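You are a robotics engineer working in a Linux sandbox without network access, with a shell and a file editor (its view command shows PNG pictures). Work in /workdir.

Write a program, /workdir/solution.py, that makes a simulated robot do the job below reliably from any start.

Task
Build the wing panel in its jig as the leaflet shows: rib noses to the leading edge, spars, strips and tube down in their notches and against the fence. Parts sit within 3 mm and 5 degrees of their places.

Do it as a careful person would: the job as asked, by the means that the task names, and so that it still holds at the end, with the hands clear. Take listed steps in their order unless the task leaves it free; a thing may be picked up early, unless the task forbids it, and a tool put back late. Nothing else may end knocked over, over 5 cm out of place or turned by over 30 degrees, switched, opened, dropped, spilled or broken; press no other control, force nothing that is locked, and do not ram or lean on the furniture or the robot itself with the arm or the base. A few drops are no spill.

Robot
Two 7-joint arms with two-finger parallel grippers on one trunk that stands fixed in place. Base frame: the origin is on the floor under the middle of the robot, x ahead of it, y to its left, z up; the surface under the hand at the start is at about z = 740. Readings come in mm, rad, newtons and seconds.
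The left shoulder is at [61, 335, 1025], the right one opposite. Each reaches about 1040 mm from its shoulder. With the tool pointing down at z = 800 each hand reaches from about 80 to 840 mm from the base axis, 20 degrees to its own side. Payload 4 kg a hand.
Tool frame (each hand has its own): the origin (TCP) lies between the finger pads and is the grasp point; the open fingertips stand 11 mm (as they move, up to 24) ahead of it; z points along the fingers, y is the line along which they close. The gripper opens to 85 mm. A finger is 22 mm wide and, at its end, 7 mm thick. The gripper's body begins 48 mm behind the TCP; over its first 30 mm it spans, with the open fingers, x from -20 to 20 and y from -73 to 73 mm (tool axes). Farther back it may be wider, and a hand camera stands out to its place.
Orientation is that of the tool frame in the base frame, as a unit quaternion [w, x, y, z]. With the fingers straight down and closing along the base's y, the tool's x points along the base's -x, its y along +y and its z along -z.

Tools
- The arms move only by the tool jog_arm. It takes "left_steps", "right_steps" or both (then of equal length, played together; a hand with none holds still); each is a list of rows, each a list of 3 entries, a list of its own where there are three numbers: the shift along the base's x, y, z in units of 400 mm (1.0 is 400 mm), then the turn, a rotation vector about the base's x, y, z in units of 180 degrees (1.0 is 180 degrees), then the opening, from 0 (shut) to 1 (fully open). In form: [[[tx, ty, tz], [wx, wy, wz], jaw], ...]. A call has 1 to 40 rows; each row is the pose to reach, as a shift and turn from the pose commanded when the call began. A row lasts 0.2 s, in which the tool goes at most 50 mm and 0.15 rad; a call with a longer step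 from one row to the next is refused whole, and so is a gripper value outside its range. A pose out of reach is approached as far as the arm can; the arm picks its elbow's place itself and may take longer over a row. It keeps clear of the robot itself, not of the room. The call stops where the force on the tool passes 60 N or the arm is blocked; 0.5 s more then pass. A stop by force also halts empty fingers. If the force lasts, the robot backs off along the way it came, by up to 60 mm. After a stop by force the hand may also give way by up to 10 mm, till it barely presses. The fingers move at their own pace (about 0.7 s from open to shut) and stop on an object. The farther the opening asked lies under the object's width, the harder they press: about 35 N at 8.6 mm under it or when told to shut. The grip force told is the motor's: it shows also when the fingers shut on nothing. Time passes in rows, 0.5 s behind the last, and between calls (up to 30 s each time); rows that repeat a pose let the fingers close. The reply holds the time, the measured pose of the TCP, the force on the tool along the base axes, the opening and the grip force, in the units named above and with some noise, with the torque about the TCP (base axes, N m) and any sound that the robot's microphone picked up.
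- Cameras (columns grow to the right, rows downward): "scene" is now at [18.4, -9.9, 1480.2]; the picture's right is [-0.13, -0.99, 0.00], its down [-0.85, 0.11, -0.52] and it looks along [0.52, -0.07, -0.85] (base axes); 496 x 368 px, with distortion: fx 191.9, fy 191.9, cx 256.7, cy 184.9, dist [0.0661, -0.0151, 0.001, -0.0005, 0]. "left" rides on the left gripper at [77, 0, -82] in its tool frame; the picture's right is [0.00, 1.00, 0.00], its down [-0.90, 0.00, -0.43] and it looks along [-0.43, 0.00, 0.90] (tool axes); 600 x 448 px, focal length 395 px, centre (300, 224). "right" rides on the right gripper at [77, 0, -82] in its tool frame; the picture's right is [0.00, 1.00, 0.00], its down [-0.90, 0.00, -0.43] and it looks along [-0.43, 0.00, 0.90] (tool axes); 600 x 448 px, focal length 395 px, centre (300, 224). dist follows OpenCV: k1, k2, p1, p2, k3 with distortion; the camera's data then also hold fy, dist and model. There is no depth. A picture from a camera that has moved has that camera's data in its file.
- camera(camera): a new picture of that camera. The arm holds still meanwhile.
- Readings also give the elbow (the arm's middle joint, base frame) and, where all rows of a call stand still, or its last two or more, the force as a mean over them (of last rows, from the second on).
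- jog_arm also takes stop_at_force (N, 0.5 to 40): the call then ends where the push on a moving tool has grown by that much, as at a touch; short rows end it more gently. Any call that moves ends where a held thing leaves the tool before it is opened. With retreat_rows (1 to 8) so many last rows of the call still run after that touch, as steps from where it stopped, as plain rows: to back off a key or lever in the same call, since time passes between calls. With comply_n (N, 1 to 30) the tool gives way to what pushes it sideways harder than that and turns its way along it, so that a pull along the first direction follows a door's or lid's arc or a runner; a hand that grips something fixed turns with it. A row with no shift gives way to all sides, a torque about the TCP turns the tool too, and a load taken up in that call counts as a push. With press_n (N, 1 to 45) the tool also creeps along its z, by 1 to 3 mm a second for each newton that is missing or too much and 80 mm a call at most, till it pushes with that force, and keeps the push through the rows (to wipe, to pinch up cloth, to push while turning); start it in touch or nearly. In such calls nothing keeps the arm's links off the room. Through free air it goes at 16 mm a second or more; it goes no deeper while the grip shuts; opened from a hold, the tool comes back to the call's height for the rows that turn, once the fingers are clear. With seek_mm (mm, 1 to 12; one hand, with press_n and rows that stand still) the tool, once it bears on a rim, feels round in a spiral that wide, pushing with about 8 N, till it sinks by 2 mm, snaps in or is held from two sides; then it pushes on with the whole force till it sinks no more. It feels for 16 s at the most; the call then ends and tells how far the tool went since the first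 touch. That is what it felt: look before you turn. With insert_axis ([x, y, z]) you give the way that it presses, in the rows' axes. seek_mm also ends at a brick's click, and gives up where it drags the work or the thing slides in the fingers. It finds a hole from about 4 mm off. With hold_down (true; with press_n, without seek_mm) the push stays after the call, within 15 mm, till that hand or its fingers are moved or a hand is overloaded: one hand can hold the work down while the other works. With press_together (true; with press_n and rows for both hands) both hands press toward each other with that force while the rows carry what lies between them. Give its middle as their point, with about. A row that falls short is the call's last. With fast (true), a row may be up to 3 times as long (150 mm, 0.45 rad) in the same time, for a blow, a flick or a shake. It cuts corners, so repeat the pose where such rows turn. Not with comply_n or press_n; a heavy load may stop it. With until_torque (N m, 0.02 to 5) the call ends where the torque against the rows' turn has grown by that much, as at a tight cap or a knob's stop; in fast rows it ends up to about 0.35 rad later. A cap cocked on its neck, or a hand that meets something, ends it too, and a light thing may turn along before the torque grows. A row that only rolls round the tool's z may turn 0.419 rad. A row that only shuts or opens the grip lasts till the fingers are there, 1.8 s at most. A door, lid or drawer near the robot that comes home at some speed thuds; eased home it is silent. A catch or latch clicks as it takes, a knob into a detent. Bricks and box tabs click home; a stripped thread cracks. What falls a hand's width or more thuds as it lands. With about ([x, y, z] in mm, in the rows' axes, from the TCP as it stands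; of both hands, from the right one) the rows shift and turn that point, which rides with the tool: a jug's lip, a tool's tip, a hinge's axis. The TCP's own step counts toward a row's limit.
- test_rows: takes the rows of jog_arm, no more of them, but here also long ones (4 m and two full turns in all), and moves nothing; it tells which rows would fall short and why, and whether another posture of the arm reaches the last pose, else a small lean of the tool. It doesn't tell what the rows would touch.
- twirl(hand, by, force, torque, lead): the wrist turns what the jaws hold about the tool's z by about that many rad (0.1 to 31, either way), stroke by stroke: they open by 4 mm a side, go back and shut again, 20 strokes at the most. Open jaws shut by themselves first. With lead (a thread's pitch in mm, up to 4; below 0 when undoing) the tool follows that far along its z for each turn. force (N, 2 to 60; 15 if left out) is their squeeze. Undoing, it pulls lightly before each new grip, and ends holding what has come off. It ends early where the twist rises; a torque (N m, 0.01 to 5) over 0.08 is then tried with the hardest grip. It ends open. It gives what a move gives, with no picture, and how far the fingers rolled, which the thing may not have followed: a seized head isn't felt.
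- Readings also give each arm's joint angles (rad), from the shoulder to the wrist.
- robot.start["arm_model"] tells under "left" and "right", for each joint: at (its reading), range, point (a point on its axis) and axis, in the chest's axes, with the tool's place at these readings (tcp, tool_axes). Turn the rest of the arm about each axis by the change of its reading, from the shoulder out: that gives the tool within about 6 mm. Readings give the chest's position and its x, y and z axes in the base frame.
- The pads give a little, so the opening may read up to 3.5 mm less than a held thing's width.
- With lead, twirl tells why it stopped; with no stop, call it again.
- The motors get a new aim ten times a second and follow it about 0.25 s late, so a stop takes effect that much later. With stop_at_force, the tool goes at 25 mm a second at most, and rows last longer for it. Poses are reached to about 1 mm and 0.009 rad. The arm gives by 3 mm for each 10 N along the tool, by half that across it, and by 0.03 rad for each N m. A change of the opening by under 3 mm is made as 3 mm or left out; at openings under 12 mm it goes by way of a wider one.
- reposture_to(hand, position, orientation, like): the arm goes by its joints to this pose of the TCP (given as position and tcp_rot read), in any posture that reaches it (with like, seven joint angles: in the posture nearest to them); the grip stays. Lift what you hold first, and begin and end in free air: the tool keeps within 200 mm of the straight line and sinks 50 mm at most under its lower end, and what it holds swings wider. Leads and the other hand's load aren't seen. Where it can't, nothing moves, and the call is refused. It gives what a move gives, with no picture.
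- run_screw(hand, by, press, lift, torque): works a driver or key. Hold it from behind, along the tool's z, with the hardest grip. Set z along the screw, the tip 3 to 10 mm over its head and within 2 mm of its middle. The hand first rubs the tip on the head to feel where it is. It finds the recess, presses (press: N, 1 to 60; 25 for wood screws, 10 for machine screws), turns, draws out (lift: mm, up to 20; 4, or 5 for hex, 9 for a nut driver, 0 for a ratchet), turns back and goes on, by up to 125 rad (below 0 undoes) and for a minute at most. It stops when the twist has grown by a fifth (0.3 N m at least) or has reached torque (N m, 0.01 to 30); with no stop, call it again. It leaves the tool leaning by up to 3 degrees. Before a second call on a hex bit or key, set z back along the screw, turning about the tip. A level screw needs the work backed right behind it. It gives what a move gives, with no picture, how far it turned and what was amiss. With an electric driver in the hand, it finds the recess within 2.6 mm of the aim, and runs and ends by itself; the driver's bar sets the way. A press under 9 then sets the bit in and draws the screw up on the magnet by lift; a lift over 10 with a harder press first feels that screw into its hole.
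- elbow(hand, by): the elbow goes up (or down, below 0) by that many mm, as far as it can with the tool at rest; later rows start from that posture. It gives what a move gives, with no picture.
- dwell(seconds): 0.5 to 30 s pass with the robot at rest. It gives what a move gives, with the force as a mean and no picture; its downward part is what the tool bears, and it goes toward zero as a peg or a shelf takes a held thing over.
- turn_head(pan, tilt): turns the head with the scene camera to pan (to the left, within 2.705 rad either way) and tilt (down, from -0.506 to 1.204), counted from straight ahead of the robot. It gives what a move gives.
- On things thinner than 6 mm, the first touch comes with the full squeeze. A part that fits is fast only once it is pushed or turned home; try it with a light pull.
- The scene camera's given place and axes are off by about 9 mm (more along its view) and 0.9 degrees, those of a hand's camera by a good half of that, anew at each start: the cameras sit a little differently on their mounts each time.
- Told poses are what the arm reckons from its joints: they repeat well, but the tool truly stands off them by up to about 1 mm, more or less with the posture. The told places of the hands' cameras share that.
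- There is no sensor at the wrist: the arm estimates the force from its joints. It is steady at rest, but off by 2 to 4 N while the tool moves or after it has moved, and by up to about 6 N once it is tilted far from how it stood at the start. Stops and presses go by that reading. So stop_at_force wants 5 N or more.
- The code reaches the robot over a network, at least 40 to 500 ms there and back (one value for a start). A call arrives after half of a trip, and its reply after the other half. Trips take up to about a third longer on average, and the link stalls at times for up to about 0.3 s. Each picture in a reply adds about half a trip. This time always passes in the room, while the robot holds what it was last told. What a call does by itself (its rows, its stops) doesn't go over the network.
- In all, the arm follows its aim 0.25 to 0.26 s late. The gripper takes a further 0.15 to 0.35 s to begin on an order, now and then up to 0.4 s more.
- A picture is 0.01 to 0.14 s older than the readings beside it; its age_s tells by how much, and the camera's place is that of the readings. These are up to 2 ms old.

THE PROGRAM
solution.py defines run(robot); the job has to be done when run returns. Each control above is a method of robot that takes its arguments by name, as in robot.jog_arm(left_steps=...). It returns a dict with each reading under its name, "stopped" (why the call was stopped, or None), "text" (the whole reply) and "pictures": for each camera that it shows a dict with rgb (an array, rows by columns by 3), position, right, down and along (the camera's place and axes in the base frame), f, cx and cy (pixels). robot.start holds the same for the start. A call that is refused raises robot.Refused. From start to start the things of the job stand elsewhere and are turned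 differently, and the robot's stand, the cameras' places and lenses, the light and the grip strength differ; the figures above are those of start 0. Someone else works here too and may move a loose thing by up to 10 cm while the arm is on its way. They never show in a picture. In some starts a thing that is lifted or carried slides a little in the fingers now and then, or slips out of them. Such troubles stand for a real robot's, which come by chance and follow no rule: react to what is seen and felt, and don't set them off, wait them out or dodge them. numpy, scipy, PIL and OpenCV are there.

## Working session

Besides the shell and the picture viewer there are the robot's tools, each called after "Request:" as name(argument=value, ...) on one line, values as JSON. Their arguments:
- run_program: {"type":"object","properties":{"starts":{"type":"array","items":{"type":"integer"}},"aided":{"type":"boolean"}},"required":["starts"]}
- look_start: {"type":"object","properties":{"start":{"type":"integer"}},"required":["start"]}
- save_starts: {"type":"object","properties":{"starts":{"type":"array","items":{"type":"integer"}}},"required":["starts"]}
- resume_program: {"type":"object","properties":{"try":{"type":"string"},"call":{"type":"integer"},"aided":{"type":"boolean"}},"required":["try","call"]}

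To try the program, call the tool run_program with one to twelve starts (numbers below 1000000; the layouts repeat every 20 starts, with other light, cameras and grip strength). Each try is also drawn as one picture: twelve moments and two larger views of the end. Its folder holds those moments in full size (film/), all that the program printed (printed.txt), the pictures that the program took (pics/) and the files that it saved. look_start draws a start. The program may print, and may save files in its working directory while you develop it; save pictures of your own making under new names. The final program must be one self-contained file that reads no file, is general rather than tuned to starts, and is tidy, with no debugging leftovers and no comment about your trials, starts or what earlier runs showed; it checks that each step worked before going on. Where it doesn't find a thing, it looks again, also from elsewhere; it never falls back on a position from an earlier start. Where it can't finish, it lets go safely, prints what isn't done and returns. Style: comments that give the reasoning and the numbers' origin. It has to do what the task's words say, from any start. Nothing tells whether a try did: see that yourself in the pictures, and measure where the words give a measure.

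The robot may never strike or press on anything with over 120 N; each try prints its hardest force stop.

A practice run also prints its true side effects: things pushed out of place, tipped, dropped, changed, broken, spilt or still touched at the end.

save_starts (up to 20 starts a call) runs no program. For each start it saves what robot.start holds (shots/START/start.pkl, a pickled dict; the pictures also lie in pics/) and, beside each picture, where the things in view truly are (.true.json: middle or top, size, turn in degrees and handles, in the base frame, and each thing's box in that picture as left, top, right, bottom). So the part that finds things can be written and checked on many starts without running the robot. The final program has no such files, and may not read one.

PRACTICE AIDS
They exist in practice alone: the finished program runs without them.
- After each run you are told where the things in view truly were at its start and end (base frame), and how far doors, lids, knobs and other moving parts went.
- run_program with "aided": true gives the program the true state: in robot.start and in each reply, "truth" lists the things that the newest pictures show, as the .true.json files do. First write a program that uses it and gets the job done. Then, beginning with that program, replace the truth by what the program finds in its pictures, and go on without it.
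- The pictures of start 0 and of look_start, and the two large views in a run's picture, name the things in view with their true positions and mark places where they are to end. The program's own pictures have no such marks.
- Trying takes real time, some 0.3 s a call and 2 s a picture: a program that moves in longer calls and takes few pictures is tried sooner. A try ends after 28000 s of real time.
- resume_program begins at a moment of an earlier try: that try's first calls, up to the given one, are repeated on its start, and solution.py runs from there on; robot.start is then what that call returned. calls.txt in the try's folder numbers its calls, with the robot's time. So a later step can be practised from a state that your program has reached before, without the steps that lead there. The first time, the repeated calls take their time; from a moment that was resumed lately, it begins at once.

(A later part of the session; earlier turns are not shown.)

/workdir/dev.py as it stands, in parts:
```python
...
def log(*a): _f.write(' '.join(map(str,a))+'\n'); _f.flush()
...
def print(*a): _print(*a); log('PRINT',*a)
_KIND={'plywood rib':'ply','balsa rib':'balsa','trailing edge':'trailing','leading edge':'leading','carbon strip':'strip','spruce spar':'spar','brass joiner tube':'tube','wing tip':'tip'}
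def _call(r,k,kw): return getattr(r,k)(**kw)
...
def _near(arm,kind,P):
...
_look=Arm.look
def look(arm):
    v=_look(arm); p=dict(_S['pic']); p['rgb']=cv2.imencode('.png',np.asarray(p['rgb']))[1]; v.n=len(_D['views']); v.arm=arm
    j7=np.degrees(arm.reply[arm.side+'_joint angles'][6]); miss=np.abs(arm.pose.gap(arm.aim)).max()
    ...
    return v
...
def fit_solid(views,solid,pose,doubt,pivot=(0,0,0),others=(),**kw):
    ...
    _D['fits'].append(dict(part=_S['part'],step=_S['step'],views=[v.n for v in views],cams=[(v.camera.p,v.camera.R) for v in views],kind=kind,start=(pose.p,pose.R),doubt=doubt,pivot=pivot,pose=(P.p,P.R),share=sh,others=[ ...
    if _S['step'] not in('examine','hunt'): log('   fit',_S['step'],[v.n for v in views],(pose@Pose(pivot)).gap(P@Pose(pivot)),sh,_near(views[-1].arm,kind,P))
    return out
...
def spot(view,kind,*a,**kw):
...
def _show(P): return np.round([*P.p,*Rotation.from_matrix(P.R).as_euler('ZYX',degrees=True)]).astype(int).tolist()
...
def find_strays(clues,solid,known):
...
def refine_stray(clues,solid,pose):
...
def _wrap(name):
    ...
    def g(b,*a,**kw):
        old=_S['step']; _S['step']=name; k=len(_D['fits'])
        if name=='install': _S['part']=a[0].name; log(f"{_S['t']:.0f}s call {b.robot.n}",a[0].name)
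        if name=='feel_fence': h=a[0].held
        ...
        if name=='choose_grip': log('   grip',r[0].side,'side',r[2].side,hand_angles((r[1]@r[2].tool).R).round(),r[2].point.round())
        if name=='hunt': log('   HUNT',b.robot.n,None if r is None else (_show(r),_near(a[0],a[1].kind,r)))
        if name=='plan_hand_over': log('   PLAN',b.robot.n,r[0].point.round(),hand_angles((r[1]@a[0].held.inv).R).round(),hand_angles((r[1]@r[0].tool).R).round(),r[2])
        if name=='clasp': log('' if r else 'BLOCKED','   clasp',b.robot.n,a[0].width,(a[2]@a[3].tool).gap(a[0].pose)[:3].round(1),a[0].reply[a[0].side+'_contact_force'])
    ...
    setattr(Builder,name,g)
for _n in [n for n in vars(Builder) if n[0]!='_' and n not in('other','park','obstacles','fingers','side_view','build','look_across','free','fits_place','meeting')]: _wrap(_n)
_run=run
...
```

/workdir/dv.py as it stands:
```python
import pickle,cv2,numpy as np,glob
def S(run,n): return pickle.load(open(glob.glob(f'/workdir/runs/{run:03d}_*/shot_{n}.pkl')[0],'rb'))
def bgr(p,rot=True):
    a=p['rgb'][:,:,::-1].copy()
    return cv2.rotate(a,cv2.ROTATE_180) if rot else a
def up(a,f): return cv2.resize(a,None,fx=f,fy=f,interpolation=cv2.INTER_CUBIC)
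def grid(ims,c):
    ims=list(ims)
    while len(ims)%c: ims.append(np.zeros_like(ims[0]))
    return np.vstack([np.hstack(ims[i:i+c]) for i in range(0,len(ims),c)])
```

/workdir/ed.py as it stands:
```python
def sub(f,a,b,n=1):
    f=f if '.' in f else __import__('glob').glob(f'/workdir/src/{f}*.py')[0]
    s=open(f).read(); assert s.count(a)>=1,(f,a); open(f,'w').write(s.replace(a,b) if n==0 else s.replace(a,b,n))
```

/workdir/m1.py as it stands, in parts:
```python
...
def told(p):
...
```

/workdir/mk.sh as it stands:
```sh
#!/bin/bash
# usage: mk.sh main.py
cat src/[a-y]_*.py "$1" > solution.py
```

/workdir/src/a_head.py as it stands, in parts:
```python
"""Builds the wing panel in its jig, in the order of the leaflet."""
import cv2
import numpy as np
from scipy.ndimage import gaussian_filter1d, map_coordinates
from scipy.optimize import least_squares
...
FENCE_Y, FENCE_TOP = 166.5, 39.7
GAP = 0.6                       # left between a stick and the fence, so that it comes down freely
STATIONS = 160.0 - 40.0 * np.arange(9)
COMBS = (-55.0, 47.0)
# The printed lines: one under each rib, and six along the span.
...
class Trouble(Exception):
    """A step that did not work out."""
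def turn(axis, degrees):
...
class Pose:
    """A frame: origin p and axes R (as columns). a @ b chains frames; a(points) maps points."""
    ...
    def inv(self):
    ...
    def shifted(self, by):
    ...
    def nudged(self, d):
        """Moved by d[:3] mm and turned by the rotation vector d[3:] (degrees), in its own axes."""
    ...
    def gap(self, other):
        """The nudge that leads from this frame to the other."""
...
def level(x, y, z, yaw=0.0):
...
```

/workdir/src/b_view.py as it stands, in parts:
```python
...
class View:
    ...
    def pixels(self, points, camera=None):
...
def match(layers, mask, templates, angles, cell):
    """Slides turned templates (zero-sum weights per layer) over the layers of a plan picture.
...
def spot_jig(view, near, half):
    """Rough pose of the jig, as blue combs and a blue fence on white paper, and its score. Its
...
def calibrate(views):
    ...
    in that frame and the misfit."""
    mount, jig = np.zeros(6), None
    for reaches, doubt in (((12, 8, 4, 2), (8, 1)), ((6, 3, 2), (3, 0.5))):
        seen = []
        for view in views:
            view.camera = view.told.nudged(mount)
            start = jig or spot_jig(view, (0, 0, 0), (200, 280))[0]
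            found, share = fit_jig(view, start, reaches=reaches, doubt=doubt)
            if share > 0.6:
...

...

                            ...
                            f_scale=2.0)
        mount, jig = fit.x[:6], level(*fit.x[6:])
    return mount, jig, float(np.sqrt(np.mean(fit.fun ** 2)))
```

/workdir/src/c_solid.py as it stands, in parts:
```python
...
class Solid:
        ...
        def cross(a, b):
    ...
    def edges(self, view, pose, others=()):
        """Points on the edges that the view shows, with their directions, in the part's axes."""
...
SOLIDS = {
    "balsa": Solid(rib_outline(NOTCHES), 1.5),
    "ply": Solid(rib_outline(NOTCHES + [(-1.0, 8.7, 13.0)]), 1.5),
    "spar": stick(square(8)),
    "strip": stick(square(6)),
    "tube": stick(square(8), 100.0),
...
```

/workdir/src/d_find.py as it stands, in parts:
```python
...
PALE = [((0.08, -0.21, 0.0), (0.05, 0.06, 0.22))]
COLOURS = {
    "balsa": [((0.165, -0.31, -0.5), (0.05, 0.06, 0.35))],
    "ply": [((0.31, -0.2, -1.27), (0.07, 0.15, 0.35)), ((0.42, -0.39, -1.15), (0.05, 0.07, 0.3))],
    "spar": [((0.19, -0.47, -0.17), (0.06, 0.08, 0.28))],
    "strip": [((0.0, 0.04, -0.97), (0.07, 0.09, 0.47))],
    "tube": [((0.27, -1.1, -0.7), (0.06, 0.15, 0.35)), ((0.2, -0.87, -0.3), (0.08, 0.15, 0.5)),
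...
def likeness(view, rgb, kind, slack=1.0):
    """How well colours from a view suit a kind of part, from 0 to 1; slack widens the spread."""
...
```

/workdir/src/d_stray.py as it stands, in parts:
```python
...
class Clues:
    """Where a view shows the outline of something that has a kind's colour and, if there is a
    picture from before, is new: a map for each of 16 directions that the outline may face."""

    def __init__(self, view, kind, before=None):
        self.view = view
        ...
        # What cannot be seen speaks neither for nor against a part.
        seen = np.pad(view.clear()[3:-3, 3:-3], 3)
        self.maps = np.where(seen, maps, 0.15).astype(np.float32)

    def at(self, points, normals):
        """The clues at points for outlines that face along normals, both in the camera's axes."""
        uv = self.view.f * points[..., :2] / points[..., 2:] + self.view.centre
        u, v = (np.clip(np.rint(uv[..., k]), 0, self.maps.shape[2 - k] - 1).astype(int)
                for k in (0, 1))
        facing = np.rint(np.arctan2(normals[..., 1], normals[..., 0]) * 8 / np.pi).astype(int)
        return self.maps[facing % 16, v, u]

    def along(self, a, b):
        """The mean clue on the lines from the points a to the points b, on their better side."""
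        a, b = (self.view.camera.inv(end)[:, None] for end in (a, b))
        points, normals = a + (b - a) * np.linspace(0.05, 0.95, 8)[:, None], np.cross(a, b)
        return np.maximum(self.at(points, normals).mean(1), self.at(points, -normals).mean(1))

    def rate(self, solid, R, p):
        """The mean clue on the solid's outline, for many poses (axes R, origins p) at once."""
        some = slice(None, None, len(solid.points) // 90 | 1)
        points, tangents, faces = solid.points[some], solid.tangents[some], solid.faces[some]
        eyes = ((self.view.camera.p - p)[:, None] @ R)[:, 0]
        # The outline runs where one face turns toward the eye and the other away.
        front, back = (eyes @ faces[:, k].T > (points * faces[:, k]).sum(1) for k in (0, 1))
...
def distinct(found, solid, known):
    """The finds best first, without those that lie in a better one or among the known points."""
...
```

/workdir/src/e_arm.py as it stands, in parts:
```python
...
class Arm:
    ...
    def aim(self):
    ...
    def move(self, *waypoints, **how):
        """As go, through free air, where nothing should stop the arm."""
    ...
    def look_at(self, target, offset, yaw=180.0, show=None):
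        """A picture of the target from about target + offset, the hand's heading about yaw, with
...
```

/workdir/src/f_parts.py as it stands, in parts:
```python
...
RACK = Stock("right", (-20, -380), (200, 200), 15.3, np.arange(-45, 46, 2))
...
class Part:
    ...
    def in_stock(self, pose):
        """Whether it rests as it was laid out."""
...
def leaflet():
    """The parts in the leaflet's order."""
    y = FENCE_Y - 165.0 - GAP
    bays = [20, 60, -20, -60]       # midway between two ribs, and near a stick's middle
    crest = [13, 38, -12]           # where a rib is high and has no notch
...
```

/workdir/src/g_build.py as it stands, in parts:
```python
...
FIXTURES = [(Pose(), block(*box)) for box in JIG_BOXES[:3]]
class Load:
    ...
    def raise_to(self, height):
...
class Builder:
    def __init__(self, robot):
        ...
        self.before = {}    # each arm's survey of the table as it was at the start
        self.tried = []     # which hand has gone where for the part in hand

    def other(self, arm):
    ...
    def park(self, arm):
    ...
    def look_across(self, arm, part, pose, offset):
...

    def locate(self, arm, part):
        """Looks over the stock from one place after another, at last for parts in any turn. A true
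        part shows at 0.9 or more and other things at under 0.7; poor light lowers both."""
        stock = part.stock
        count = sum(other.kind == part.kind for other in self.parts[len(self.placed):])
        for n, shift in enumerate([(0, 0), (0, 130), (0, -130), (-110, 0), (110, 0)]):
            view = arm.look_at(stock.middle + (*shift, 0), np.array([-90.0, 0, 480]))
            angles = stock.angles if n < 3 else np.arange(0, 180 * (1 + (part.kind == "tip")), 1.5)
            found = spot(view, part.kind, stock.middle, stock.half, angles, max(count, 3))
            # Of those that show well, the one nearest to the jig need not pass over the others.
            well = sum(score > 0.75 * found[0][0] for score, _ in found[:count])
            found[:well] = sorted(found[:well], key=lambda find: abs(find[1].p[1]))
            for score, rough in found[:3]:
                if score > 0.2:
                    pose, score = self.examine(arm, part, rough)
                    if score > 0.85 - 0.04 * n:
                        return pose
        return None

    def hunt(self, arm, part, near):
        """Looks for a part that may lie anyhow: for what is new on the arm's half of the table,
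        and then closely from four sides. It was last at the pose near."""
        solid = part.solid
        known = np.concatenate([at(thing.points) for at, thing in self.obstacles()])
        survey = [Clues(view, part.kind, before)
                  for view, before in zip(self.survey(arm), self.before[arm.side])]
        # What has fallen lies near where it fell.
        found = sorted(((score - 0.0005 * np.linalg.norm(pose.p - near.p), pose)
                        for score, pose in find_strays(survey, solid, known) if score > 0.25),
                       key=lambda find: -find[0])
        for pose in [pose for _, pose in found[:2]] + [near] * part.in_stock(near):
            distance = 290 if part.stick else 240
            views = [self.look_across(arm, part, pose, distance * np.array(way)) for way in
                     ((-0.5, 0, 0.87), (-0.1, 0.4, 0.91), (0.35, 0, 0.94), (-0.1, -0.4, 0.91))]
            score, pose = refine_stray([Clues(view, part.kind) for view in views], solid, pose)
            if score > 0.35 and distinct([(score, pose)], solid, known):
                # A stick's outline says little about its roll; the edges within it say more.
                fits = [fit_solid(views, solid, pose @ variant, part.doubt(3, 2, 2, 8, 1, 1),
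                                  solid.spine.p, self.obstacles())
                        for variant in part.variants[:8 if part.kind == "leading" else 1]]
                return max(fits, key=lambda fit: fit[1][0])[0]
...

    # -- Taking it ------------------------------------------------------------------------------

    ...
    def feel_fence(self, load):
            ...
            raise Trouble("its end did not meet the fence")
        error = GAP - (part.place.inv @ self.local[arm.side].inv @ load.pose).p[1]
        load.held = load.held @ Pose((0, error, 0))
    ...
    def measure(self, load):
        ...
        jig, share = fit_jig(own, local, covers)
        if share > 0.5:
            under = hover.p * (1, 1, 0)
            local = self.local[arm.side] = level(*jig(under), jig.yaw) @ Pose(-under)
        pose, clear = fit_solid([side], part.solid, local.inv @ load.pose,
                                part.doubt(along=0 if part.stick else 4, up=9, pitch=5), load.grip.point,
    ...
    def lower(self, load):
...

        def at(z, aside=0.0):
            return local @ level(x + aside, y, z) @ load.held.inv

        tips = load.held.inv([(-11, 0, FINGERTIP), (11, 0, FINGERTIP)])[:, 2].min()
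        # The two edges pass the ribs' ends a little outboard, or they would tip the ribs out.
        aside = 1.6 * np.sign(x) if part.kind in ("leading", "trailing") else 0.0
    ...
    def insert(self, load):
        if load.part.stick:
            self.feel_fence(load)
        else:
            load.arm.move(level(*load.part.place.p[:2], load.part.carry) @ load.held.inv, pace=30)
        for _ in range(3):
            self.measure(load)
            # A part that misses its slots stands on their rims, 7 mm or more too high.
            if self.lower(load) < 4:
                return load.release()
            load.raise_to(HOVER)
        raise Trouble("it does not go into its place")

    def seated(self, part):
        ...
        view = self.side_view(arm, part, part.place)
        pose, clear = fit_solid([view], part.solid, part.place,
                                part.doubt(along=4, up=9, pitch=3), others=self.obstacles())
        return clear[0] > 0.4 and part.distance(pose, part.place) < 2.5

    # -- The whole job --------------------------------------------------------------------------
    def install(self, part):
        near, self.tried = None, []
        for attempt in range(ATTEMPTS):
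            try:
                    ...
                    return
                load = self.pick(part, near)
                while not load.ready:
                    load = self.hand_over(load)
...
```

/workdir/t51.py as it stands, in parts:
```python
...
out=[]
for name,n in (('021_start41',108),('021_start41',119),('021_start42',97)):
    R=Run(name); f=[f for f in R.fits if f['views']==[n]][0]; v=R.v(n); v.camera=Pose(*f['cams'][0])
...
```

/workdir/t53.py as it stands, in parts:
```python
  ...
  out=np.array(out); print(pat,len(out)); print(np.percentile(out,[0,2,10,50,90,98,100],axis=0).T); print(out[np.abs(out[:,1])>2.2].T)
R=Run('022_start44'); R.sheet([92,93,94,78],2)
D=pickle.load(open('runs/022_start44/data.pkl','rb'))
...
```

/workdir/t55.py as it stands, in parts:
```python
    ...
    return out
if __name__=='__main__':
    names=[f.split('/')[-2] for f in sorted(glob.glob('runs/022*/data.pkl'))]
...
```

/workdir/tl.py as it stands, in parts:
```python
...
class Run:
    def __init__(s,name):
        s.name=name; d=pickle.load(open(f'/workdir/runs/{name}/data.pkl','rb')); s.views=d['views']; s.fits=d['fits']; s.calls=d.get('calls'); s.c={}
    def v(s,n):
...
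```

```bash
cd /workdir && cat > t56.py <<'E'
import pickle,numpy as np,collections
rows=pickle.load(open('seated.pkl','rb'))
def rule(r,th,w,dmax):
    n,wd=r[2:6],r[6:10]
    f=wd if wd[1]>n[1]+0.1 else n
    rib='rib' in r[0]
    return f[0]<dmax and (f[2]>0.4 if rib else f[1]>th) and abs(f[3])<w
for th in(0.45,0.48):
  for w,dmax in((2.5,3.5),(2.2,3.5),(2.2,3.0)):
    bad=collections.Counter((r[0] if 'rib' not in r[0] else 'rib',r[1]) for r in rows if rule(r,th,w,dmax)!=(r[1]=='true'))
    print(th,w,dmax,dict(bad))
print([np.round(r[2:],2).tolist() for r in rows if r[0]=='wing tip' and r[1]=='true' and r[3]<0.6])
E
python t56.py; sed -n '/wing tip$/,/top spar$/p' runs/022_start46/log.txt | cut -c1-150 | sed 's/  */ /g'
```

```text
0.45 2.5 3.5 {('leading edge', 'absent'): 6, ('top spar', 'absent'): 3, ('front strip', 'high'): 3, ('wing tip', 'true'): 1}
0.45 2.2 3.5 {('leading edge', 'absent'): 6, ('top spar', 'absent'): 3, ('front strip', 'high'): 3, ('wing tip', 'true'): 1}
0.45 2.2 3.0 {('leading edge', 'absent'): 4, ('front strip', 'high'): 3, ('wing tip', 'true'): 1, ('front strip', 'true'): 2, ('top spar', 'absent'): 2}
0.48 2.5 3.5 {('leading edge', 'absent'): 6, ('front strip', 'high'): 2, ('wing tip', 'true'): 1, ('top spar', 'absent'): 1}
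0.48 2.2 3.5 {('leading edge', 'absent'): 6, ('front strip', 'high'): 2, ('wing tip', 'true'): 1, ('top spar', 'absent'): 1}
0.48 2.2 3.0 {('leading edge', 'absent'): 4, ('front strip', 'high'): 2, ('wing tip', 'true'): 1, ('front strip', 'true'): 2, ('top spar', 'absent'): 1}
[[7.95, 0.18, 0.13, -5.63, 8.35, 0.39, 0.29, 6.06]]
1201s call 497 wing tip
 spot 100 tip [(0.64, -186, -204, 114), (0.06, -242, -136, 141), (0.03, -158, -210, -42)]
 examine 101 1.38 [1.38] [ 2.16 0.43 0. 0. 0. -0.42] 
 grip right side 0 [-66. -0. 0.] [-64. 1. 12.]
 fit last_look [102] [ 1.54 -0.12 0. 0. 0. 0.21] [0.7 0.01] 
 clasp 510 27.2 [-0.1 -0.3 -0. ] [2.3, 1.8, 0.8]
 jig 104 [ 0.06 0.17 -0.01 -0.06 -0.02 -0.01] 1.0
 fit measure [103] [ 0.49 0. 2.33 -0. 5.89 0. ] [0.81 0.57] 
 fit measure [104] [ 3.1 -0.87 -0. 0. 0. 1.35] [0.61 0. ] 
 lower 521 1.66 [-0.16 -0.67 17.87 -0.04 0.08 -0.04] [2.3, 1.6, 2.1] 26.8 
 fit seated [105] [-2.53 0. 5.98 0. -0.96 0. ] [0.39 0.21] 
 UNSEATED
 strays 106 14 [(0.62, [-82, -77, 7, -90, 0, 64], ''), (0.62, [0, -183, 30, 2, 4, -36], '')]
 refine 109 0.67 [-3, -181, 26, 1, 0, -2] 
 HUNT 549 ([-4, -181, 26, 1, 0, 0], '')
 grip right side 0 [-179. 0. -0.] [-64. 1. 12.]
 fit last_look [113] [ 1. -0.42 0. 0. -0. 0.25] [0.68 0.01] 
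 clasp 555 26.8 [-0.4 0.4 -0.3] [2.6, 1.1, -0.1]
 jig 115 [ 0.27 0.06 0.19 -0.09 -0.02 -0.02] 1.0
 fit measure [114] [ 0.44 0. 1.17 -0. 1.44 -0. ] [0.63 0.64] 
 fit measure [115] [ 1.99 -0.39 -0. -0. -0. 1.2 ] [0.6 0.26] 
 lower 566 1.94 [ 1.54 -0.06 15.84 -0.11 -0.34 0.05] [2.6, 0.9, 4.1] 26.8 
 fit seated [116] [-0.48 0. 0.72 0. 0.33 0. ] [0.75 0.33] 
1394s call 573 top spar
```

```bash
cd /workdir && cat > p.py <<'E'
from ed import sub
sub('b_','''    mount, jig = np.zeros(6), None
    for reaches, doubt in (((12, 8, 4, 2), (8, 1)), ((6, 3, 2), (3, 0.5))):
        seen = []
        for view in views:
            view.camera = view.told.nudged(mount)
            start = jig or spot_jig(view, (0, 0, 0), (200, 280))[0]
''','''    starts = [spot_jig(view, (0, 0, 0), (200, 280))[0] for view in views]
    # The bays look alike, so a view along the jig may be off by one.
    middle = np.median([start.p[1] for start in starts])
    starts = [start.shifted((0, BAY * round((middle - start.p[1]) / BAY), 0)) for start in starts]
    mount = np.zeros(6)
    for reaches, doubt in (((12, 8, 4, 2), (8, 1)), ((6, 3, 2), (3, 0.5))):
        seen = []
        for view, start in zip(views, starts):
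            view.camera = view.told.nudged(mount)
''')
sub('b_','''        mount, jig = fit.x[:6], level(*fit.x[6:])
''','''        mount, jig = fit.x[:6], level(*fit.x[6:])
        starts = [jig] * len(views)
''')
sub('a_','''GAP = 0.6                       # left between a stick and the fence, so that it comes down freely
STATIONS = 160.0 - 40.0 * np.arange(9)
''','''BAY = 40.0                      # from rib to rib
STATIONS = 160.0 - BAY * np.arange(9)
''')
sub('f_','''    y = FENCE_Y - 165.0 - GAP
''','''    y = FENCE_Y - 165.0             # the middle of a stick whose end is at the fence
''')
sub('g_','''        error = GAP - (part.place.inv''','''        error = -(part.place.inv''')
sub('g_','''        if share > 0.5:
            under = hover.p * (1, 1, 0)
            local = self.local[arm.side] = level(*jig(under), jig.yaw) @ Pose(-under)
''','''        # The arm is not off by more than 1 mm and 0.3 degrees; then too few lines were in view.
        if share > 0.75 and np.all(np.abs(Pose().gap(jig)) < np.repeat((1.0, 0.3), 3)):
            under = hover.p * (1, 1, 0)
            x, y, z = jig(under)
            # Along a stick, the fence has been felt already.
            y = local(under)[1] if part.stick else y
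            local = self.local[arm.side] = level(x, y, z, jig.yaw) @ Pose(-under)
''')
sub('g_','''        def at(z, aside=0.0):
            return local @ level(x + aside, y, z) @ load.held.inv
''','''        def at(z, aside=0.0):
            # A stick passes the fence's top 1 mm off and closes up to it on the way down.
            back = (z - seat) / (44 - seat) if part.stick else 0.0
            return local @ level(x + aside, y - back, z) @ load.held.inv
''')
sub('g_','''        if load.part.stick:
            self.feel_fence(load)
        else:
            load.arm.move(level(*load.part.place.p[:2], load.part.carry) @ load.held.inv, pace=30)
        for _ in range(3):
            self.measure(load)
''','''        for _ in range(3):
            if load.part.stick:
                self.feel_fence(load)
            else:
                load.arm.move(level(*load.part.place.p[:2], load.part.carry) @ load.held.inv, pace=30)
            self.measure(load)
''')
sub('g_','''            load.raise_to(HOVER)
        raise Trouble("it does not go''','''            load.raise_to(load.part.carry)
        raise Trouble("it does not go''')
sub('g_','''        pose, clear = fit_solid([view], part.solid, part.place,
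                                part.doubt(along=4, up=9, pitch=3), others=self.obstacles())
        return clear[0] > 0.4 and part.distance(pose, part.place) < 2.5
''','''        # Edges of the jig run near by, so a pose farther off has to show clearly better.
        close, wide = (fit_solid([view], part.solid, part.place, part.doubt(3, up=up, pitch=pitch),
                                 others=self.obstacles()) for up, pitch in ((2.5, 0.5), (9, 3)))
        pose, clear = wide if wide[1][0] > close[1][0] + 0.1 else close
        # A rib shows by its notches. This view sets sticks up to 2 mm short of the fence.
        return (clear[int(part.rib)] > 0.4 and abs(pose.p[2] - part.place.p[2]) < 2.3
                and part.distance(pose, part.place) < 3.5)
''')
sub('d_find','''    "balsa": [((0.165, -0.31, -0.5), (0.05, 0.06, 0.35))],''','''    "balsa": [((0.165, -0.31, -0.5), (0.05, 0.06, 0.35))] + PALE,''')
sub('d_stray','''    """Where a view shows the outline of something that has a kind's colour and, if there is a
    picture from before, is new: a map for each of 16 directions that the outline may face."""

    def __init__(self, view, kind, before=None):''','''    """Where a view shows the outline of something that has a kind's colour, is none of the known
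    things (pose, solid) and, if there is a picture from before, is new: a map for each of 16
    directions that the outline may face."""

    def __init__(self, view, kind, known, before=None):''')
sub('d_stray','''        seen = np.pad(view.clear()[3:-3, 3:-3], 3)
        self.maps = np.where(seen, maps, 0.15).astype(np.float32)

    def at(self, points, normals):
        """The clues at points for outlines that face along normals, both in the camera's axes."""
        uv = self.view.f * points[..., :2] / points[..., 2:] + self.view.centre
        u, v = (np.clip(np.rint(uv[..., k]), 0, self.maps.shape[2 - k] - 1).astype(int)
                for k in (0, 1))
        facing = np.rint(np.arctan2(normals[..., 1], normals[..., 0]) * 8 / np.pi).astype(int)
        return self.maps[facing % 16, v, u]
''','''        seen = np.pad(view.clear()[3:-3, 3:-3], 3)
        self.maps = np.where(seen, maps, 0.15).astype(np.float32)
        explained = np.zeros(self.maps.shape, bool)
        for pose, solid in known:
            points, tangents = solid.edges(view, pose)
            seen = view.camera.inv @ pose
            for way in (1, -1):
                explained[self.cells(seen(points),
                                     way * np.cross(seen(points), tangents @ seen.R.T))] = True
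        explained = maximum_filter(explained, (3, 5, 5), mode="wrap")
        self.maps[explained] = np.minimum(self.maps[explained], 0.15)

    def cells(self, points, normals):
        """The maps' cells for outlines at points that face along normals (in the camera's axes)."""
        uv = self.view.f * points[..., :2] / points[..., 2:] + self.view.centre
        u, v = (np.clip(np.rint(uv[..., k]), 0, self.maps.shape[2 - k] - 1).astype(int)
                for k in (0, 1))
        facing = np.rint(np.arctan2(normals[..., 1], normals[..., 0]) * 8 / np.pi).astype(int)
        return facing % 16, v, u

    def at(self, points, normals):
        return self.maps[self.cells(points, normals)]
''')
sub('a_','gaussian_filter1d, map_coordinates','gaussian_filter1d, map_coordinates, maximum_filter')
s=open('src/g_build.py').read()
a=s.index('    def locate('); b=s.index('    # -- Taking it')
s=s[:a]+'''    def locate(self, arm, part):
        """Yields parts of that kind in the stock. It looks from one place after another, at last
        for parts in any turn. A true part shows at 0.9 or more and other things at under 0.7;
        poor light lowers both."""
        stock = part.stock
        count = sum(other.kind == part.kind for other in self.parts[len(self.placed):])
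        self.park(self.other(arm))
        for n, shift in enumerate([(0, 0), (0, 130), (0, -130), (-110, 0), (110, 0)]):
            view = arm.look_at(stock.middle + (*shift, 0), np.array([-90.0, 0, 480]))
            angles = stock.angles if n < 3 else np.arange(0, 180 * (1 + (part.kind == "tip")), 1.5)
            found = spot(view, part.kind, stock.middle, stock.half, angles, max(count, 3))
            # Of those that show well, the one nearest to the jig need not pass over the others.
            well = sum(score > 0.75 * found[0][0] for score, _ in found[:count])
            found[:well] = sorted(found[:well], key=lambda find: abs(find[1].p[1]))
            for score, rough in found[:3]:
                if score > 0.2:
                    pose, score = self.examine(arm, part, rough)
                    if score > 0.85 - 0.04 * n:
                        yield pose

    def hunt(self, arm, part, near):
        """Yields parts of that kind that may lie anyhow. It looks for what is new on the arm's half
        of the table, and then closely from four sides. The part was last at the pose near."""
        solid, known = part.solid, self.obstacles()
        points = np.concatenate([at(thing.points) for at, thing in known])
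        self.park(self.other(arm))
        survey = [Clues(view, part.kind, known, before)
                  for view, before in zip(self.survey(arm), self.before[arm.side])]
        # What has fallen lies near where it fell.
        found = sorted(((score - 0.0005 * np.linalg.norm(pose.p - near.p), pose)
                        for score, pose in find_strays(survey, solid, points) if score > 0.25),
                       key=lambda find: -find[0])
        for _, pose in found[:3]:
            distance = 290 if part.stick else 240
            views = [self.look_across(arm, part, pose, distance * np.array(way)) for way in
                     ((-0.5, 0, 0.87), (-0.1, 0.4, 0.91), (0.35, 0, 0.94), (-0.1, -0.4, 0.91))]
            score, pose = refine_stray([Clues(view, part.kind, known) for view in views], solid, pose)
            if score > 0.33 and distinct([(score, pose)], solid, points):
                # A stick's outline says little about its roll; the edges within it say more.
                fits = [fit_solid(views, solid, pose @ variant, part.doubt(3, 2, 2, 8, 1, 1),
                                  solid.spine.p, known)
                        for variant in part.variants[:8 if part.kind == "leading" else 1]]
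                yield max(fits, key=lambda fit: fit[1][0])[0]

    def find(self, part, near):
        """The part's pose. near is where it was last, if it has been touched or has fallen. A find
        that could not be picked up before is taken again only if there is no other."""
        arm = self.arms[part.stock.side]
        searches = [self.locate(arm, part), self.hunt(arm, part, near or part.place),
                    self.hunt(self.other(arm), part, near or part.place)]
        if near and not part.in_stock(near):
            searches.insert(1, searches.pop(0))
        again = None
        for pose in chain(*searches):
            middle = part.solid.spine.p
            if all(np.linalg.norm(pose(middle) - old(middle)) > 15 for old in self.failed):
                return pose
            again = again or pose
        if again is None:
            raise Trouble("it is not to be found")
        return again

'''+s[b:]
open('src/g_build.py','w').write(s)
sub('a_','''import cv2
''','''from itertools import chain

import cv2
''')
sub('g_','''        self.tried = []     # which hand has gone where for the part in hand
''','''        self.tried = []     # for the present step: which hand has gone for which point,
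        self.failed = []    # and the finds that could not be picked up
''')
sub('g_','''        near, self.tried = None, []
''','''        near, self.tried, self.failed = None, [], []
''')
sub('g_','''                load = self.pick(part, near)
''','''                self.failed.append(near)
                load = self.pick(part, near)
                self.failed.pop()
''')
s=open('dev.py').read()
s=s.replace("        if name=='hunt': log('   HUNT',b.robot.n,None if r is None else (_show(r),_near(a[0],a[1].kind,r)))\n","        if name=='find' and (a[1] is not None or len(_D['views'])-nv>2): log('   FIND',b.robot.n,_show(r),_near(_S['arm'],a[0].kind,r))\n")
s=s.replace("k=len(_D['fits'])\n","k=len(_D['fits']); nv=len(_D['views'])\n").replace("    v=_look(arm); p=","    _S['arm']=arm; v=_look(arm); p=").replace("not in('examine','hunt')","not in('examine','find')").replace("'fits_place','meeting')","'fits_place','meeting','hunt','locate')")
open('dev.py','w').write(s)
E
python p.py; ./mk.sh dev.py; python -c "import solution"; cat > t57.py <<'E'
from tl import *
import sys
from multiprocessing import Pool
def known_at(R,n,sub=None):
    names=[p.name for p in leaflet() if sub is None or p.name in sub]
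    return FIXTURES+[(PARTS[k].place,PARTS[k].solid) for k in names[:names.index(R.views[n]['part'])]]
SUB=['rib 1','rib 2','rib 4','rib 5','leading edge','trailing edge','joiner tube','wing tip']
def one(a):
    name,k=a; R=Run(name); h=pickle.load(open(f'runs/{name}/data.pkl','rb'))['hunts'][k]; side=R.views[h['views'][0]]['side']
    before=[n for n,v in enumerate(R.views) if v['step']=='survey' and v['side']==side][:3]
    known=known_at(R,h['views'][0],SUB if name<'022' else None); S=SOLIDS[h['kind']]
    F=find_strays([Clues(R.v(n),h['kind'],known,R.v(b)) for n,b in zip(h['views'],before)],S,h['known'])
    J=Pose(*R.views[h['views'][0]]['jig']); T=[J.inv(t['centre']) for n in h['views'] for t in R.views[n]['truth'] if KIND.get(t['name'])==h['kind']]
    d=lambda P: min([np.linalg.norm(P(S.spine.p)-t) for t in T] or [99])
    return f"{name[-2:]} {h['part']:13s} {h['views'][0]} "+' '.join(f"{s:.2f}{P.p.round().astype(int)}{'*' if d(P)<9 else ''}" for s,P in F[:4])
if __name__=='__main__':
    jobs=[('022_start44',k) for k in range(3)]+[('022_start57',k) for k in range(5)]+[('022_start55',k) for k in range(3)]+[('021_start41',k) for k in (0,1,4,5,6,7)]+[('021_start42',k) for k in (1,3,4,5)]
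    for l in Pool(2).map(one,jobs): print(l)
E
OMP_NUM_THREADS=1 python t57.py
```

```text
44 rib 5         48 0.65[ -42 -341   24]* 0.63[ -42 -343   19]* 0.47[ -41 -339   27] 0.35[ -37 -355    3]*
44 rib 9         92 0.67[ -42 -346   12]* 0.44[-112 -363    1] 0.43[  40 -357   -3] 0.42[  40 -359   -3]
44 rib 9         103 0.38[-60 218 -11] 0.33[-32 219 -10] 0.31[  10 -225   39] 0.30[ -68 -304   28]
57 rib 2         32 0.54[ -1 122   8]* 0.42[ -4 116  15] 0.38[ -3 113  18] 0.38[  2 129   2]
57 rib 3         45 0.51[-1 82  8]* 0.46[-4 78 13]* 0.43[ 0 86  5]* 0.43[-5 74 19]
57 wing tip      111 0.79[-175 -290   -9] 0.71[-172 -286   -6] 0.67[-176 -293   -3] 0.63[-171 -285    0]
57 top spar      128 0.55[29 -3 25]* 0.52[25 -1 25]* 0.51[20 -2 44] 0.39[28 96 29]
57 front strip   141 0.48[-109    2    1] 0.47[57  1 12] 0.46[ 62 -14   2] 0.45[58 -6 21]
55 rib 2         32 0.50[ -2 121   9]* 0.39[  2 125   5]* 0.36[ -4 114  20] 0.36[  3 132  -1]
55 rib 3         46 0.48[-3 80 11]* 0.46[ 0 85  7]* 0.41[-3 76 16] 0.31[ 3 78 12]*
55 rib 3         57 0.48[-1 80 11]* 0.41[-3 77 17] 0.35[22 89  0] 0.29[17 91 11]
41 rib 1         17 0.64[-35  20  17]* 0.54[-33  23  12]* 0.42[-33  15  24] 0.29[-32  37   7]
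41 rib 2         31 0.53[-47  50   4]* 0.50[-47  49  13]* 0.39[-46  38   8] 0.33[-48  37  28]
41 rib 4         55 0.58[-110 -214   -9]* 0.50[-107 -214   -6] 0.44[-113 -214    5] 0.37[-111 -213   12]
41 rib 5         69 0.71[ -75 -261   19]* 0.38[-123 -288    4]* 0.37[-101 -267   24] 0.36[-123 -225   -1]
41 rib 5         78 0.67[ -67 -257   15]* 0.46[ -69 -258   12]* 0.38[ -73 -265   -2]* 0.38[ -74 -258   19]*
41 rib 5         89 0.66[ -68 -257   15]* 0.43[ -64 -252   25] 0.36[-126 -224   -1] 0.36[ -67 -254   23]
42 rib 1         28 0.34[  1 145  22] 0.33[  8 160   8]* 0.33[  7 156  12]* 0.32[  7 134  33]
42 rib 2         45 0.42[-13  60  20]* 0.35[-11  64  11]* 0.30[-11  65   1] 0.26[-9 58 24]
42 rib 4         60 0.46[ -58 -210  -12]* 0.44[ -59 -209   -7]* 0.41[ -54 -212    5] 0.36[ -67 -213   26]
42 rib 5         74 0.47[ -40 -272    7]* 0.44[ -41 -269   11]* 0.41[ -37 -271   19] 0.40[ -34 -271   46]
```

```bash
cd /workdir && cat > p.py <<'E'
from ed import sub
sub('d_stray','''    """The finds best first, without those that lie in a better one or among the known points."""
    kept, taken = [], known
    for score, pose in sorted(found, key=lambda find: -find[0]):
        if (cKDTree(taken).query(pose(solid.points))[0] < 3.5).mean() < 0.4:
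            kept.append((score, pose))
            taken = np.r_[taken, pose(solid.points)]
    return kept
''','''    """The finds best first, without those that lie at a better one or among the known points."""
    kept, known = [], cKDTree(known)
    for score, pose in sorted(found, key=lambda find: -find[0]):
        if (not any(solid.meets(pose, better) for _, better in kept)
                and (known.query(pose(solid.points))[0] < 3.5).mean() < 0.4):
            kept.append((score, pose))
    return kept
''')
sub('c_','''    def hides(self, eye, points):''','''    def meets(self, a, b):
        """Whether two poses lie so near that they can only be sightings of one and the same."""
        return np.linalg.norm(a(self.spine.p) - b(self.spine.p)) < 17

    def hides(self, eye, points):''')
sub('g_','''            middle = part.solid.spine.p
            if all(np.linalg.norm(pose(middle) - old(middle)) > 15 for old in self.failed):
''','''            if not any(part.solid.meets(pose, old) for old in self.failed):
''')
E
python p.py; cat > t58.py <<'E'
from tl import *
import tl
from multiprocessing import Pool
def one(name):
    R=Run(name); out=[]
    for part in('rib 4','rib 9'):
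        ns=[n for n,v in enumerate(R.views) if v['part']==part and v['step']=='locate']
        if not ns: continue
        n=ns[0]; T=R.truth(n,'balsa'); s=''
        for cols in (COLOURS['balsa'][:1],COLOURS['balsa'][:1]+PALE):
            COLOURS['balsa']=cols; F=spot(R.v(n),'balsa',RACK.middle,RACK.half,RACK.angles,7 if part=='rib 4' else 3)
            ok=[min(np.linalg.norm((P.p-t.p)[:2]) for t in T)<15 for _,P in F]
            s+=f" min true {min([x for (x,_),o in zip(F,ok) if o] or [0]):.2f} n{sum(ok)} false {max([x for (x,_),o in zip(F,ok) if not o] or [0]):.2f} |"
        out.append(name[-2:]+' '+part+s)
    return '  '.join(out)
if __name__=='__main__':
    for l in Pool(2).map(one,[f.split('/')[-2] for f in sorted(glob.glob('runs/022*/data.pkl'))]): print(l)
E
OMP_NUM_THREADS=1 python t58.py
```

```text
44 rib 4 min true 0.37 n6 false 0.16 | min true 0.37 n6 false 0.17 |  44 rib 9 min true 0.00 n0 false 0.23 | min true 0.29 n1 false 0.23 |
45 rib 4 min true 0.43 n6 false 0.23 | min true 0.43 n6 false 0.24 |  45 rib 9 min true 0.52 n1 false 0.26 | min true 0.52 n1 false 0.26 |
46 rib 4 min true 0.37 n6 false 0.24 | min true 0.37 n6 false 0.25 |  46 rib 9 min true 0.45 n1 false 0.13 | min true 0.45 n1 false 0.14 |
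53 rib 4 min true 0.31 n4 false 0.36 | min true 0.31 n4 false 0.36 |  53 rib 9 min true 0.00 n0 false 0.28 | min true 0.00 n0 false 0.28 |
54 rib 4 min true 0.34 n6 false 0.21 | min true 0.33 n6 false 0.22 |  54 rib 9 min true 0.34 n1 false 0.23 | min true 0.31 n1 false 0.24 |
55 rib 4 min true 0.47 n6 false 0.18 | min true 0.47 n6 false 0.20 |  55 rib 9 min true 0.47 n1 false 0.20 | min true 0.46 n1 false 0.21 |
56 rib 4 min true 0.38 n6 false 0.29 | min true 0.38 n6 false 0.29 |  56 rib 9 min true 0.43 n1 false 0.23 | min true 0.39 n1 false 0.24 |
57 rib 4 min true 0.32 n6 false 0.18 | min true 0.32 n6 false 0.35 |  57 rib 9 min true 0.31 n1 false 0.18 | min true 0.31 n1 false 0.35 |
58 rib 4 min true 0.46 n6 false 0.19 | min true 0.43 n6 false 0.29 |  58 rib 9 min true 0.44 n1 false 0.11 | min true 0.41 n1 false 0.27 |
59 rib 4 min true 0.39 n6 false 0.20 | min true 0.39 n6 false 0.20 |  59 rib 9 min true 0.34 n1 false 0.27 | min true 0.34 n1 false 0.27 |
60 rib 4 min true 0.43 n6 false 0.19 | min true 0.42 n6 false 0.21 |  60 rib 9 min true 0.45 n1 false 0.17 | min true 0.45 n1 false 0.18 |
```

```bash
cd /workdir && cat > p.py <<'E'
from ed import sub
sub('d_find','''(0.05, 0.06, 0.35))] + PALE,''','''(0.05, 0.06, 0.35))],''')
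sub('d_find','''def likeness(view, rgb, kind, slack=1.0):
    """How well colours from a view suit a kind of part, from 0 to 1; slack widens the spread."""
    tones = np.moveaxis(np.log(rgb * view.gains + 0.03), -1, 0)
    best = 0.0
    for middle, spread in COLOURS[kind]:''','''def likeness(view, rgb, kind, fallen=False):
    """How well colours from a view suit a kind of part, from 0 to 1. One that has fallen may
    catch the light in other ways: a balsa rib that lies flat looks pale."""
    tones = np.moveaxis(np.log(rgb * view.gains + 0.03), -1, 0)
    best, slack = 0.0, 1.5 if fallen else 1.0
    for middle, spread in COLOURS[kind] + (PALE if fallen and kind == "balsa" else []):''')
sub('d_stray','likeness(view, view.rgb, kind, 1.5)','likeness(view, view.rgb, kind, fallen=True)')
E
python p.py; grep -n "likeness" src/*.py | cut -c1-140; cat > t59.py <<'E'
from tl import *
rows={}
for R in runs('02[12]*'):
    for f in R.fits:
        if f['step']!='last_look' or f['share'][0]<0.3: continue
        v=R.v(f['views'][0]); P=Pose(*f['pose']); k=f['kind']
        mask=np.zeros(v.rgb.shape[:2],np.uint8); o=cv2.convexHull(np.rint(v.pixels(P(SOLIDS[k].corners))).astype(np.int32))
        c=v.rgb[cv2.fillConvexPoly(mask,o,1)&v.clear()>0]
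        rows.setdefault(k,[]).append([f['share'][0],likeness(v,c,k,True).mean(),likeness(v,c,{'ply':'balsa','balsa':'ply'}.get(k,k),True).mean()])
for k,v in rows.items(): print(k,len(v),*np.percentile(v,[0,5,50,100],axis=0).T)
E
python t59.py
```

```text
src/d_find.py:29:def likeness(view, rgb, kind, fallen=False):
src/d_find.py:50:    return len(colours) > 0 and likeness(view, colours, kind).mean() > 0.2
src/d_find.py:86:    like = likeness(view, image, kind)
src/d_stray.py:27:        like = 0.2 + 0.8 * likeness(view, view.rgb, kind, fallen=True)
ply 44 [0.35 0.45 0.71 0.95] [0.11 0.65 0.87 0.96] [0.01 0.03 0.05 0.1 ]
balsa 77 [0.45 0.5  0.8  0.9 ] [0.67 0.73 0.8  0.92] [0.1  0.22 0.33 0.48]
leading 29 [0.34 0.37 0.63 0.94] [0.42 0.68 0.76 0.84] [0.42 0.68 0.76 0.84]
trailing 17 [0.46 0.47 0.83 0.98] [0.05 0.71 0.92 0.99] [0.05 0.71 0.92 0.99]
tube 19 [0.53 0.66 0.75 0.95] [0.69 0.7  0.82 0.93] [0.69 0.7  0.82 0.93]
tip 19 [0.46 0.58 0.7  0.94] [0.25 0.33 0.9  0.96] [0.25 0.33 0.9  0.96]
spar 21 [0.71 0.79 0.94 0.99] [0.79 0.82 0.9  0.94] [0.79 0.82 0.9  0.94]
strip 21 [0.59 0.61 0.74 0.83] [0.72 0.72 0.81 0.88] [0.72 0.72 0.81 0.88]
```

```bash
cd /workdir && grep -h "TROUBLE.*slipped" runs/01[78]*/log.txt runs/022*/log.txt | sort -k2 -n | uniq | head; sed -n '/rib 4$/,/rib 5$/p' runs/022_start54/log.txt | cut -c1-170 | sed 's/  */ /g' | grep -v "jig\|STOP" | sed -n 5,14p; python - <<'E'
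import pickle,numpy as np
for run,a,b in(('022_start44',218,223),):
  D=pickle.load(open(f'/workdir/runs/{run}/data.pkl','rb'))
  for c in D['calls']:
    if a<=c['n']<=b: print(c['n'],c['step'],c['rep'].get('time'),c['rep'].get('right_position'),c['rep'].get('right_width'),c['rep'].get('stopped'),[(t['centre'],t['yaw'],t['tilt']) for t in c['truth'] if t['name']=='balsa rib' and -320<t['centre'][1]<-230])
E
```

```text
   TROUBLE 189 pick it slipped out of the fingers
   TROUBLE 220 pick it slipped out of the fingers
 fit last_look [41] [ 0.35 -0.53 0. 0. 0. 0.04] [0.81 0.75] T[-0.7 0.4 -0.8] y0 t0
 clasp 188 2.8 [ 0. -0.3 -0. ] [0.1, -1.0, 0.3]
 TROUBLE 189 pick it slipped out of the fingers
PRINT rib 4: it slipped out of the fingers
 strays 42 15 [(0.48, [36, -1, -2, -90, -2, 17], 'T[279.7 -24.5 2.8] y90 t13'), (0.48, [22, -32, 24, -89, 2, 16], 'T[248.4 -18. -9.7] y89 t13')]
 refine 45 0.31 [30, -21, 16, 90, -1, -32] T[-259.2 20.6 2.9] y-91 t13
 refine 49 0.28 [31, -85, 18, 90, 1, -18] T[-195. 24.9 -11.5] y-91 t13
 HUNT 225 None
 spot 53 balsa [(0.46, 0, -422, -1), (0.42, 4, -280, -1), (0.42, 0, -398, -1), (0.41, 2, -352, -1), (0.38, 2, -328, -1), (0.33, -2, -468, -3)]
 examine 54 1.05 [0.66, 1.2, 0.58, 0.52, 0.71, 0.55] [ 2.99 -3.14 0.67 -12. -0.03 -0.26] T[-1.5 0.5 -1.1] y0 t13
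218 clasp 516.1 [429.1, -283.5, 793.7] 3.0 None [([416.0, -287.0, 770.0], -76.0, 0), ([422.0, -309.0, 769.0], -76.0, 0)]
219 pick 517.5 [428.4, -283.3, 808.3] 3.0 None [([416.0, -287.0, 784.0], -76.0, 0), ([422.0, -309.0, 769.0], -76.0, 0)]
220 pick 518.5 [429.3, -284.0, 840.7] 0.0 None [([413.0, -277.0, 775.0], 95.0, 174), ([422.0, -309.0, 769.0], -76.0, 0)]
221 let_go 520.3 [428.7, -283.7, 840.8] 5.9 None [([414.0, -285.0, 768.0], 94.0, 121), ([423.0, -312.0, 769.0], -76.0, 13)]
222 let_go 521.5 [429.3, -283.8, 853.6] 5.9 None [([414.0, -285.0, 768.0], 94.0, 121), ([423.0, -312.0, 769.0], -76.0, 13)]
223 survey 522.5 [428.4, -283.7, 883.5] 5.9 None [([414.0, -285.0, 768.0], 94.0, 121), ([423.0, -312.0, 769.0], -76.0, 13)]
```

```bash
cd /workdir && cat > drop2.py <<'E'

# ---- development: open the fingers on the way for a few parts, to practise the recovery ----
_rng=np.random.default_rng(int(time.time()*1000)%100000)
_names=[p.name for p in leaflet()]; _w=np.array([0.6 if 'rib' in n else 1.0 for n in _names])
_DROP={n:int(_rng.choice((2,2,2,3))) for n in _rng.choice(_names,NDROP,replace=False,p=_w/_w.sum())}; _seen={}
def _call(r,k,kw):
    part=_S['part']; arm=_S.get('arm')
    if k=='jog_arm' and part in _DROP and _S['step'] in('pick','insert','feel_fence'):
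        key=[q for q in kw if q.endswith('_steps')][0]; arm=_S['b'].arms[key[:-6]]
        if arm.load:
            _seen[part]=_seen.get(part,0)+1
            if _seen[part]==_DROP[part]:
                rows=kw[key]; n=int(_rng.integers(1,len(rows)+1)); rows=[list(x) for x in rows[:n]]; r.jog_arm(**{key:rows}); rows=[[[0,0,0],[0,0,0],0.0]]
                if _rng.random()<0.6:
                    ax=(arm.jig.R@Rotation.from_rotvec(np.array(kw[key][n-1][1])*np.pi).as_matrix()@arm.aim.R)[:,0]*_rng.choice((-1,1))
                    rows=[[[0,0,0.004*j],(ax*j*7/180).tolist(),0.0] for j in range(1,int(_rng.integers(2,7)))]; log('  TILT',len(rows)*7)
                r.jog_arm(**{key:rows+[[*rows[-1][:2],0.5]]}); rep=r.jog_arm(**{key:[[[0,0,0],[0,0,0],0.0]]*2}); log('  DROP',_seen[part],n,len(kw[key]))
                return dict(rep,stopped='dropped for practice')
    return getattr(r,k)(**kw)
_install=Builder.install
def install(b,part):
    _S['b']=b; _install(b,part)
Builder.install=install
ATTEMPTS=5
E
cat > mkd2.sh <<'E'
#!/bin/bash
(cat dev.py; echo "NDROP=$1"; cat drop2.py) > devdrop.py; ./mk.sh devdrop.py; python -c "import solution"
E
chmod +x mkd2.sh; ./mkd2.sh 3; cat > lg2.py <<'E'
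import sys,glob,re
# only the steps that were not plain
for f in sorted(glob.glob(f'/workdir/runs/{sys.argv[1]}/log.txt')):
    blocks=re.split(r'\n(?=\d+s call )',open(f).read()); print('==',f.split('/')[-2])
    for b in blocks:
        if re.search('PRINT|UNSEATED|BLOCKED|CRASH',b) or b.count('   lower ')>1:
            L=[re.sub(r'\s+',' ',l).replace('[ ','[').strip() for l in b.split('\n') if not re.match(r'\s*(fit|jig|spot|examine|fence|STOP|TROUBLE|cal|refine|strays|j7|REFUSED|grip|TILT|PRINT.*slipped)',l)]
            L=[re.sub(r'^(lower \d+ \S+) \[.*?\] \[.*?\] \S+',r'\1',re.sub(r'^clasp (\d+ \S+).*',r'clasp \1',re.sub(r'^(PLAN \d+).*',r'\1',re.sub(r'^PRINT [^:]*:','!',l)))) for l in L if l]
            print(' | '.join(L)[:int(sys.argv[2]) if len(sys.argv)>2 else 600])
E
python lg2.py 022_start57 300
```

```text
== 022_start57
280s call 121 rib 2 | clasp 133 2.9 | lower 143 -0.59 T[0.6 0.1 -0.9] y-0 t0 | UNSEATED | HUNT 171 ([0, 121, 9, 0, 0, 1], 'T[0.5 -0. -0.2] y-0 t0')
403s call 171 rib 3 | clasp 183 2.9 | lower 194 -0.27 T[0.4 0. 0.1] y0 t0 | UNSEATED | HUNT 222 ([0, 80, 9, 0, 0, 0], 'T[1.2 0.2 -0.3] y0 t0')
936s call 419 leading edge | clasp 432 12.2 | lower 448 13.17 T[0.8 0.2 -0.6] y0 t6 | lower 461 -0.36 T[0.9 -0. 0.9] y0 t1
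1188s call 541 wing tip | ! it no longer lies where it was | HUNT 574 ([-174, -288, -12, -66, 0, -1], '') | clasp 580 26.9 | lower 590 3.66
1328s call 597 top spar | clasp 610 8.0 | lower 624 -1.0 T[-0. 0.5 -1.2] y0 t0 | UNSEATED | HUNT 653 ([30, 0, 34, -1, -88, 1], 'T[-0.5 0.4 -0.3] y1 t0')
1459s call 653 front strip | clasp 665 6.1 | lower 681 -2.02 T[0.4 0.3 5.4] y0 t1 | UNSEATED | HUNT 710 ([54, 0, 27, -180, 0, 0], 'T[0. -0.8 0.3] y180 t0')
1606s call 710 rear strip | clasp 723 6.1 | lower 739 8.46 T[0.1 2.5 0.9] y0 t3 | lower 748 8.21 T[-0.4 2. 0.1] y0 t3 | lower 757 7.82 T[0.2 2.5 1.6] y0 t3 | ! it does not go into its place | HUNT 789 ([-107, 7, 0, 0, -58, 0], 'T[112.2 -6.5 -124.4] y0 t0') | ! the fingers cannot get at it | HUNT 810
```

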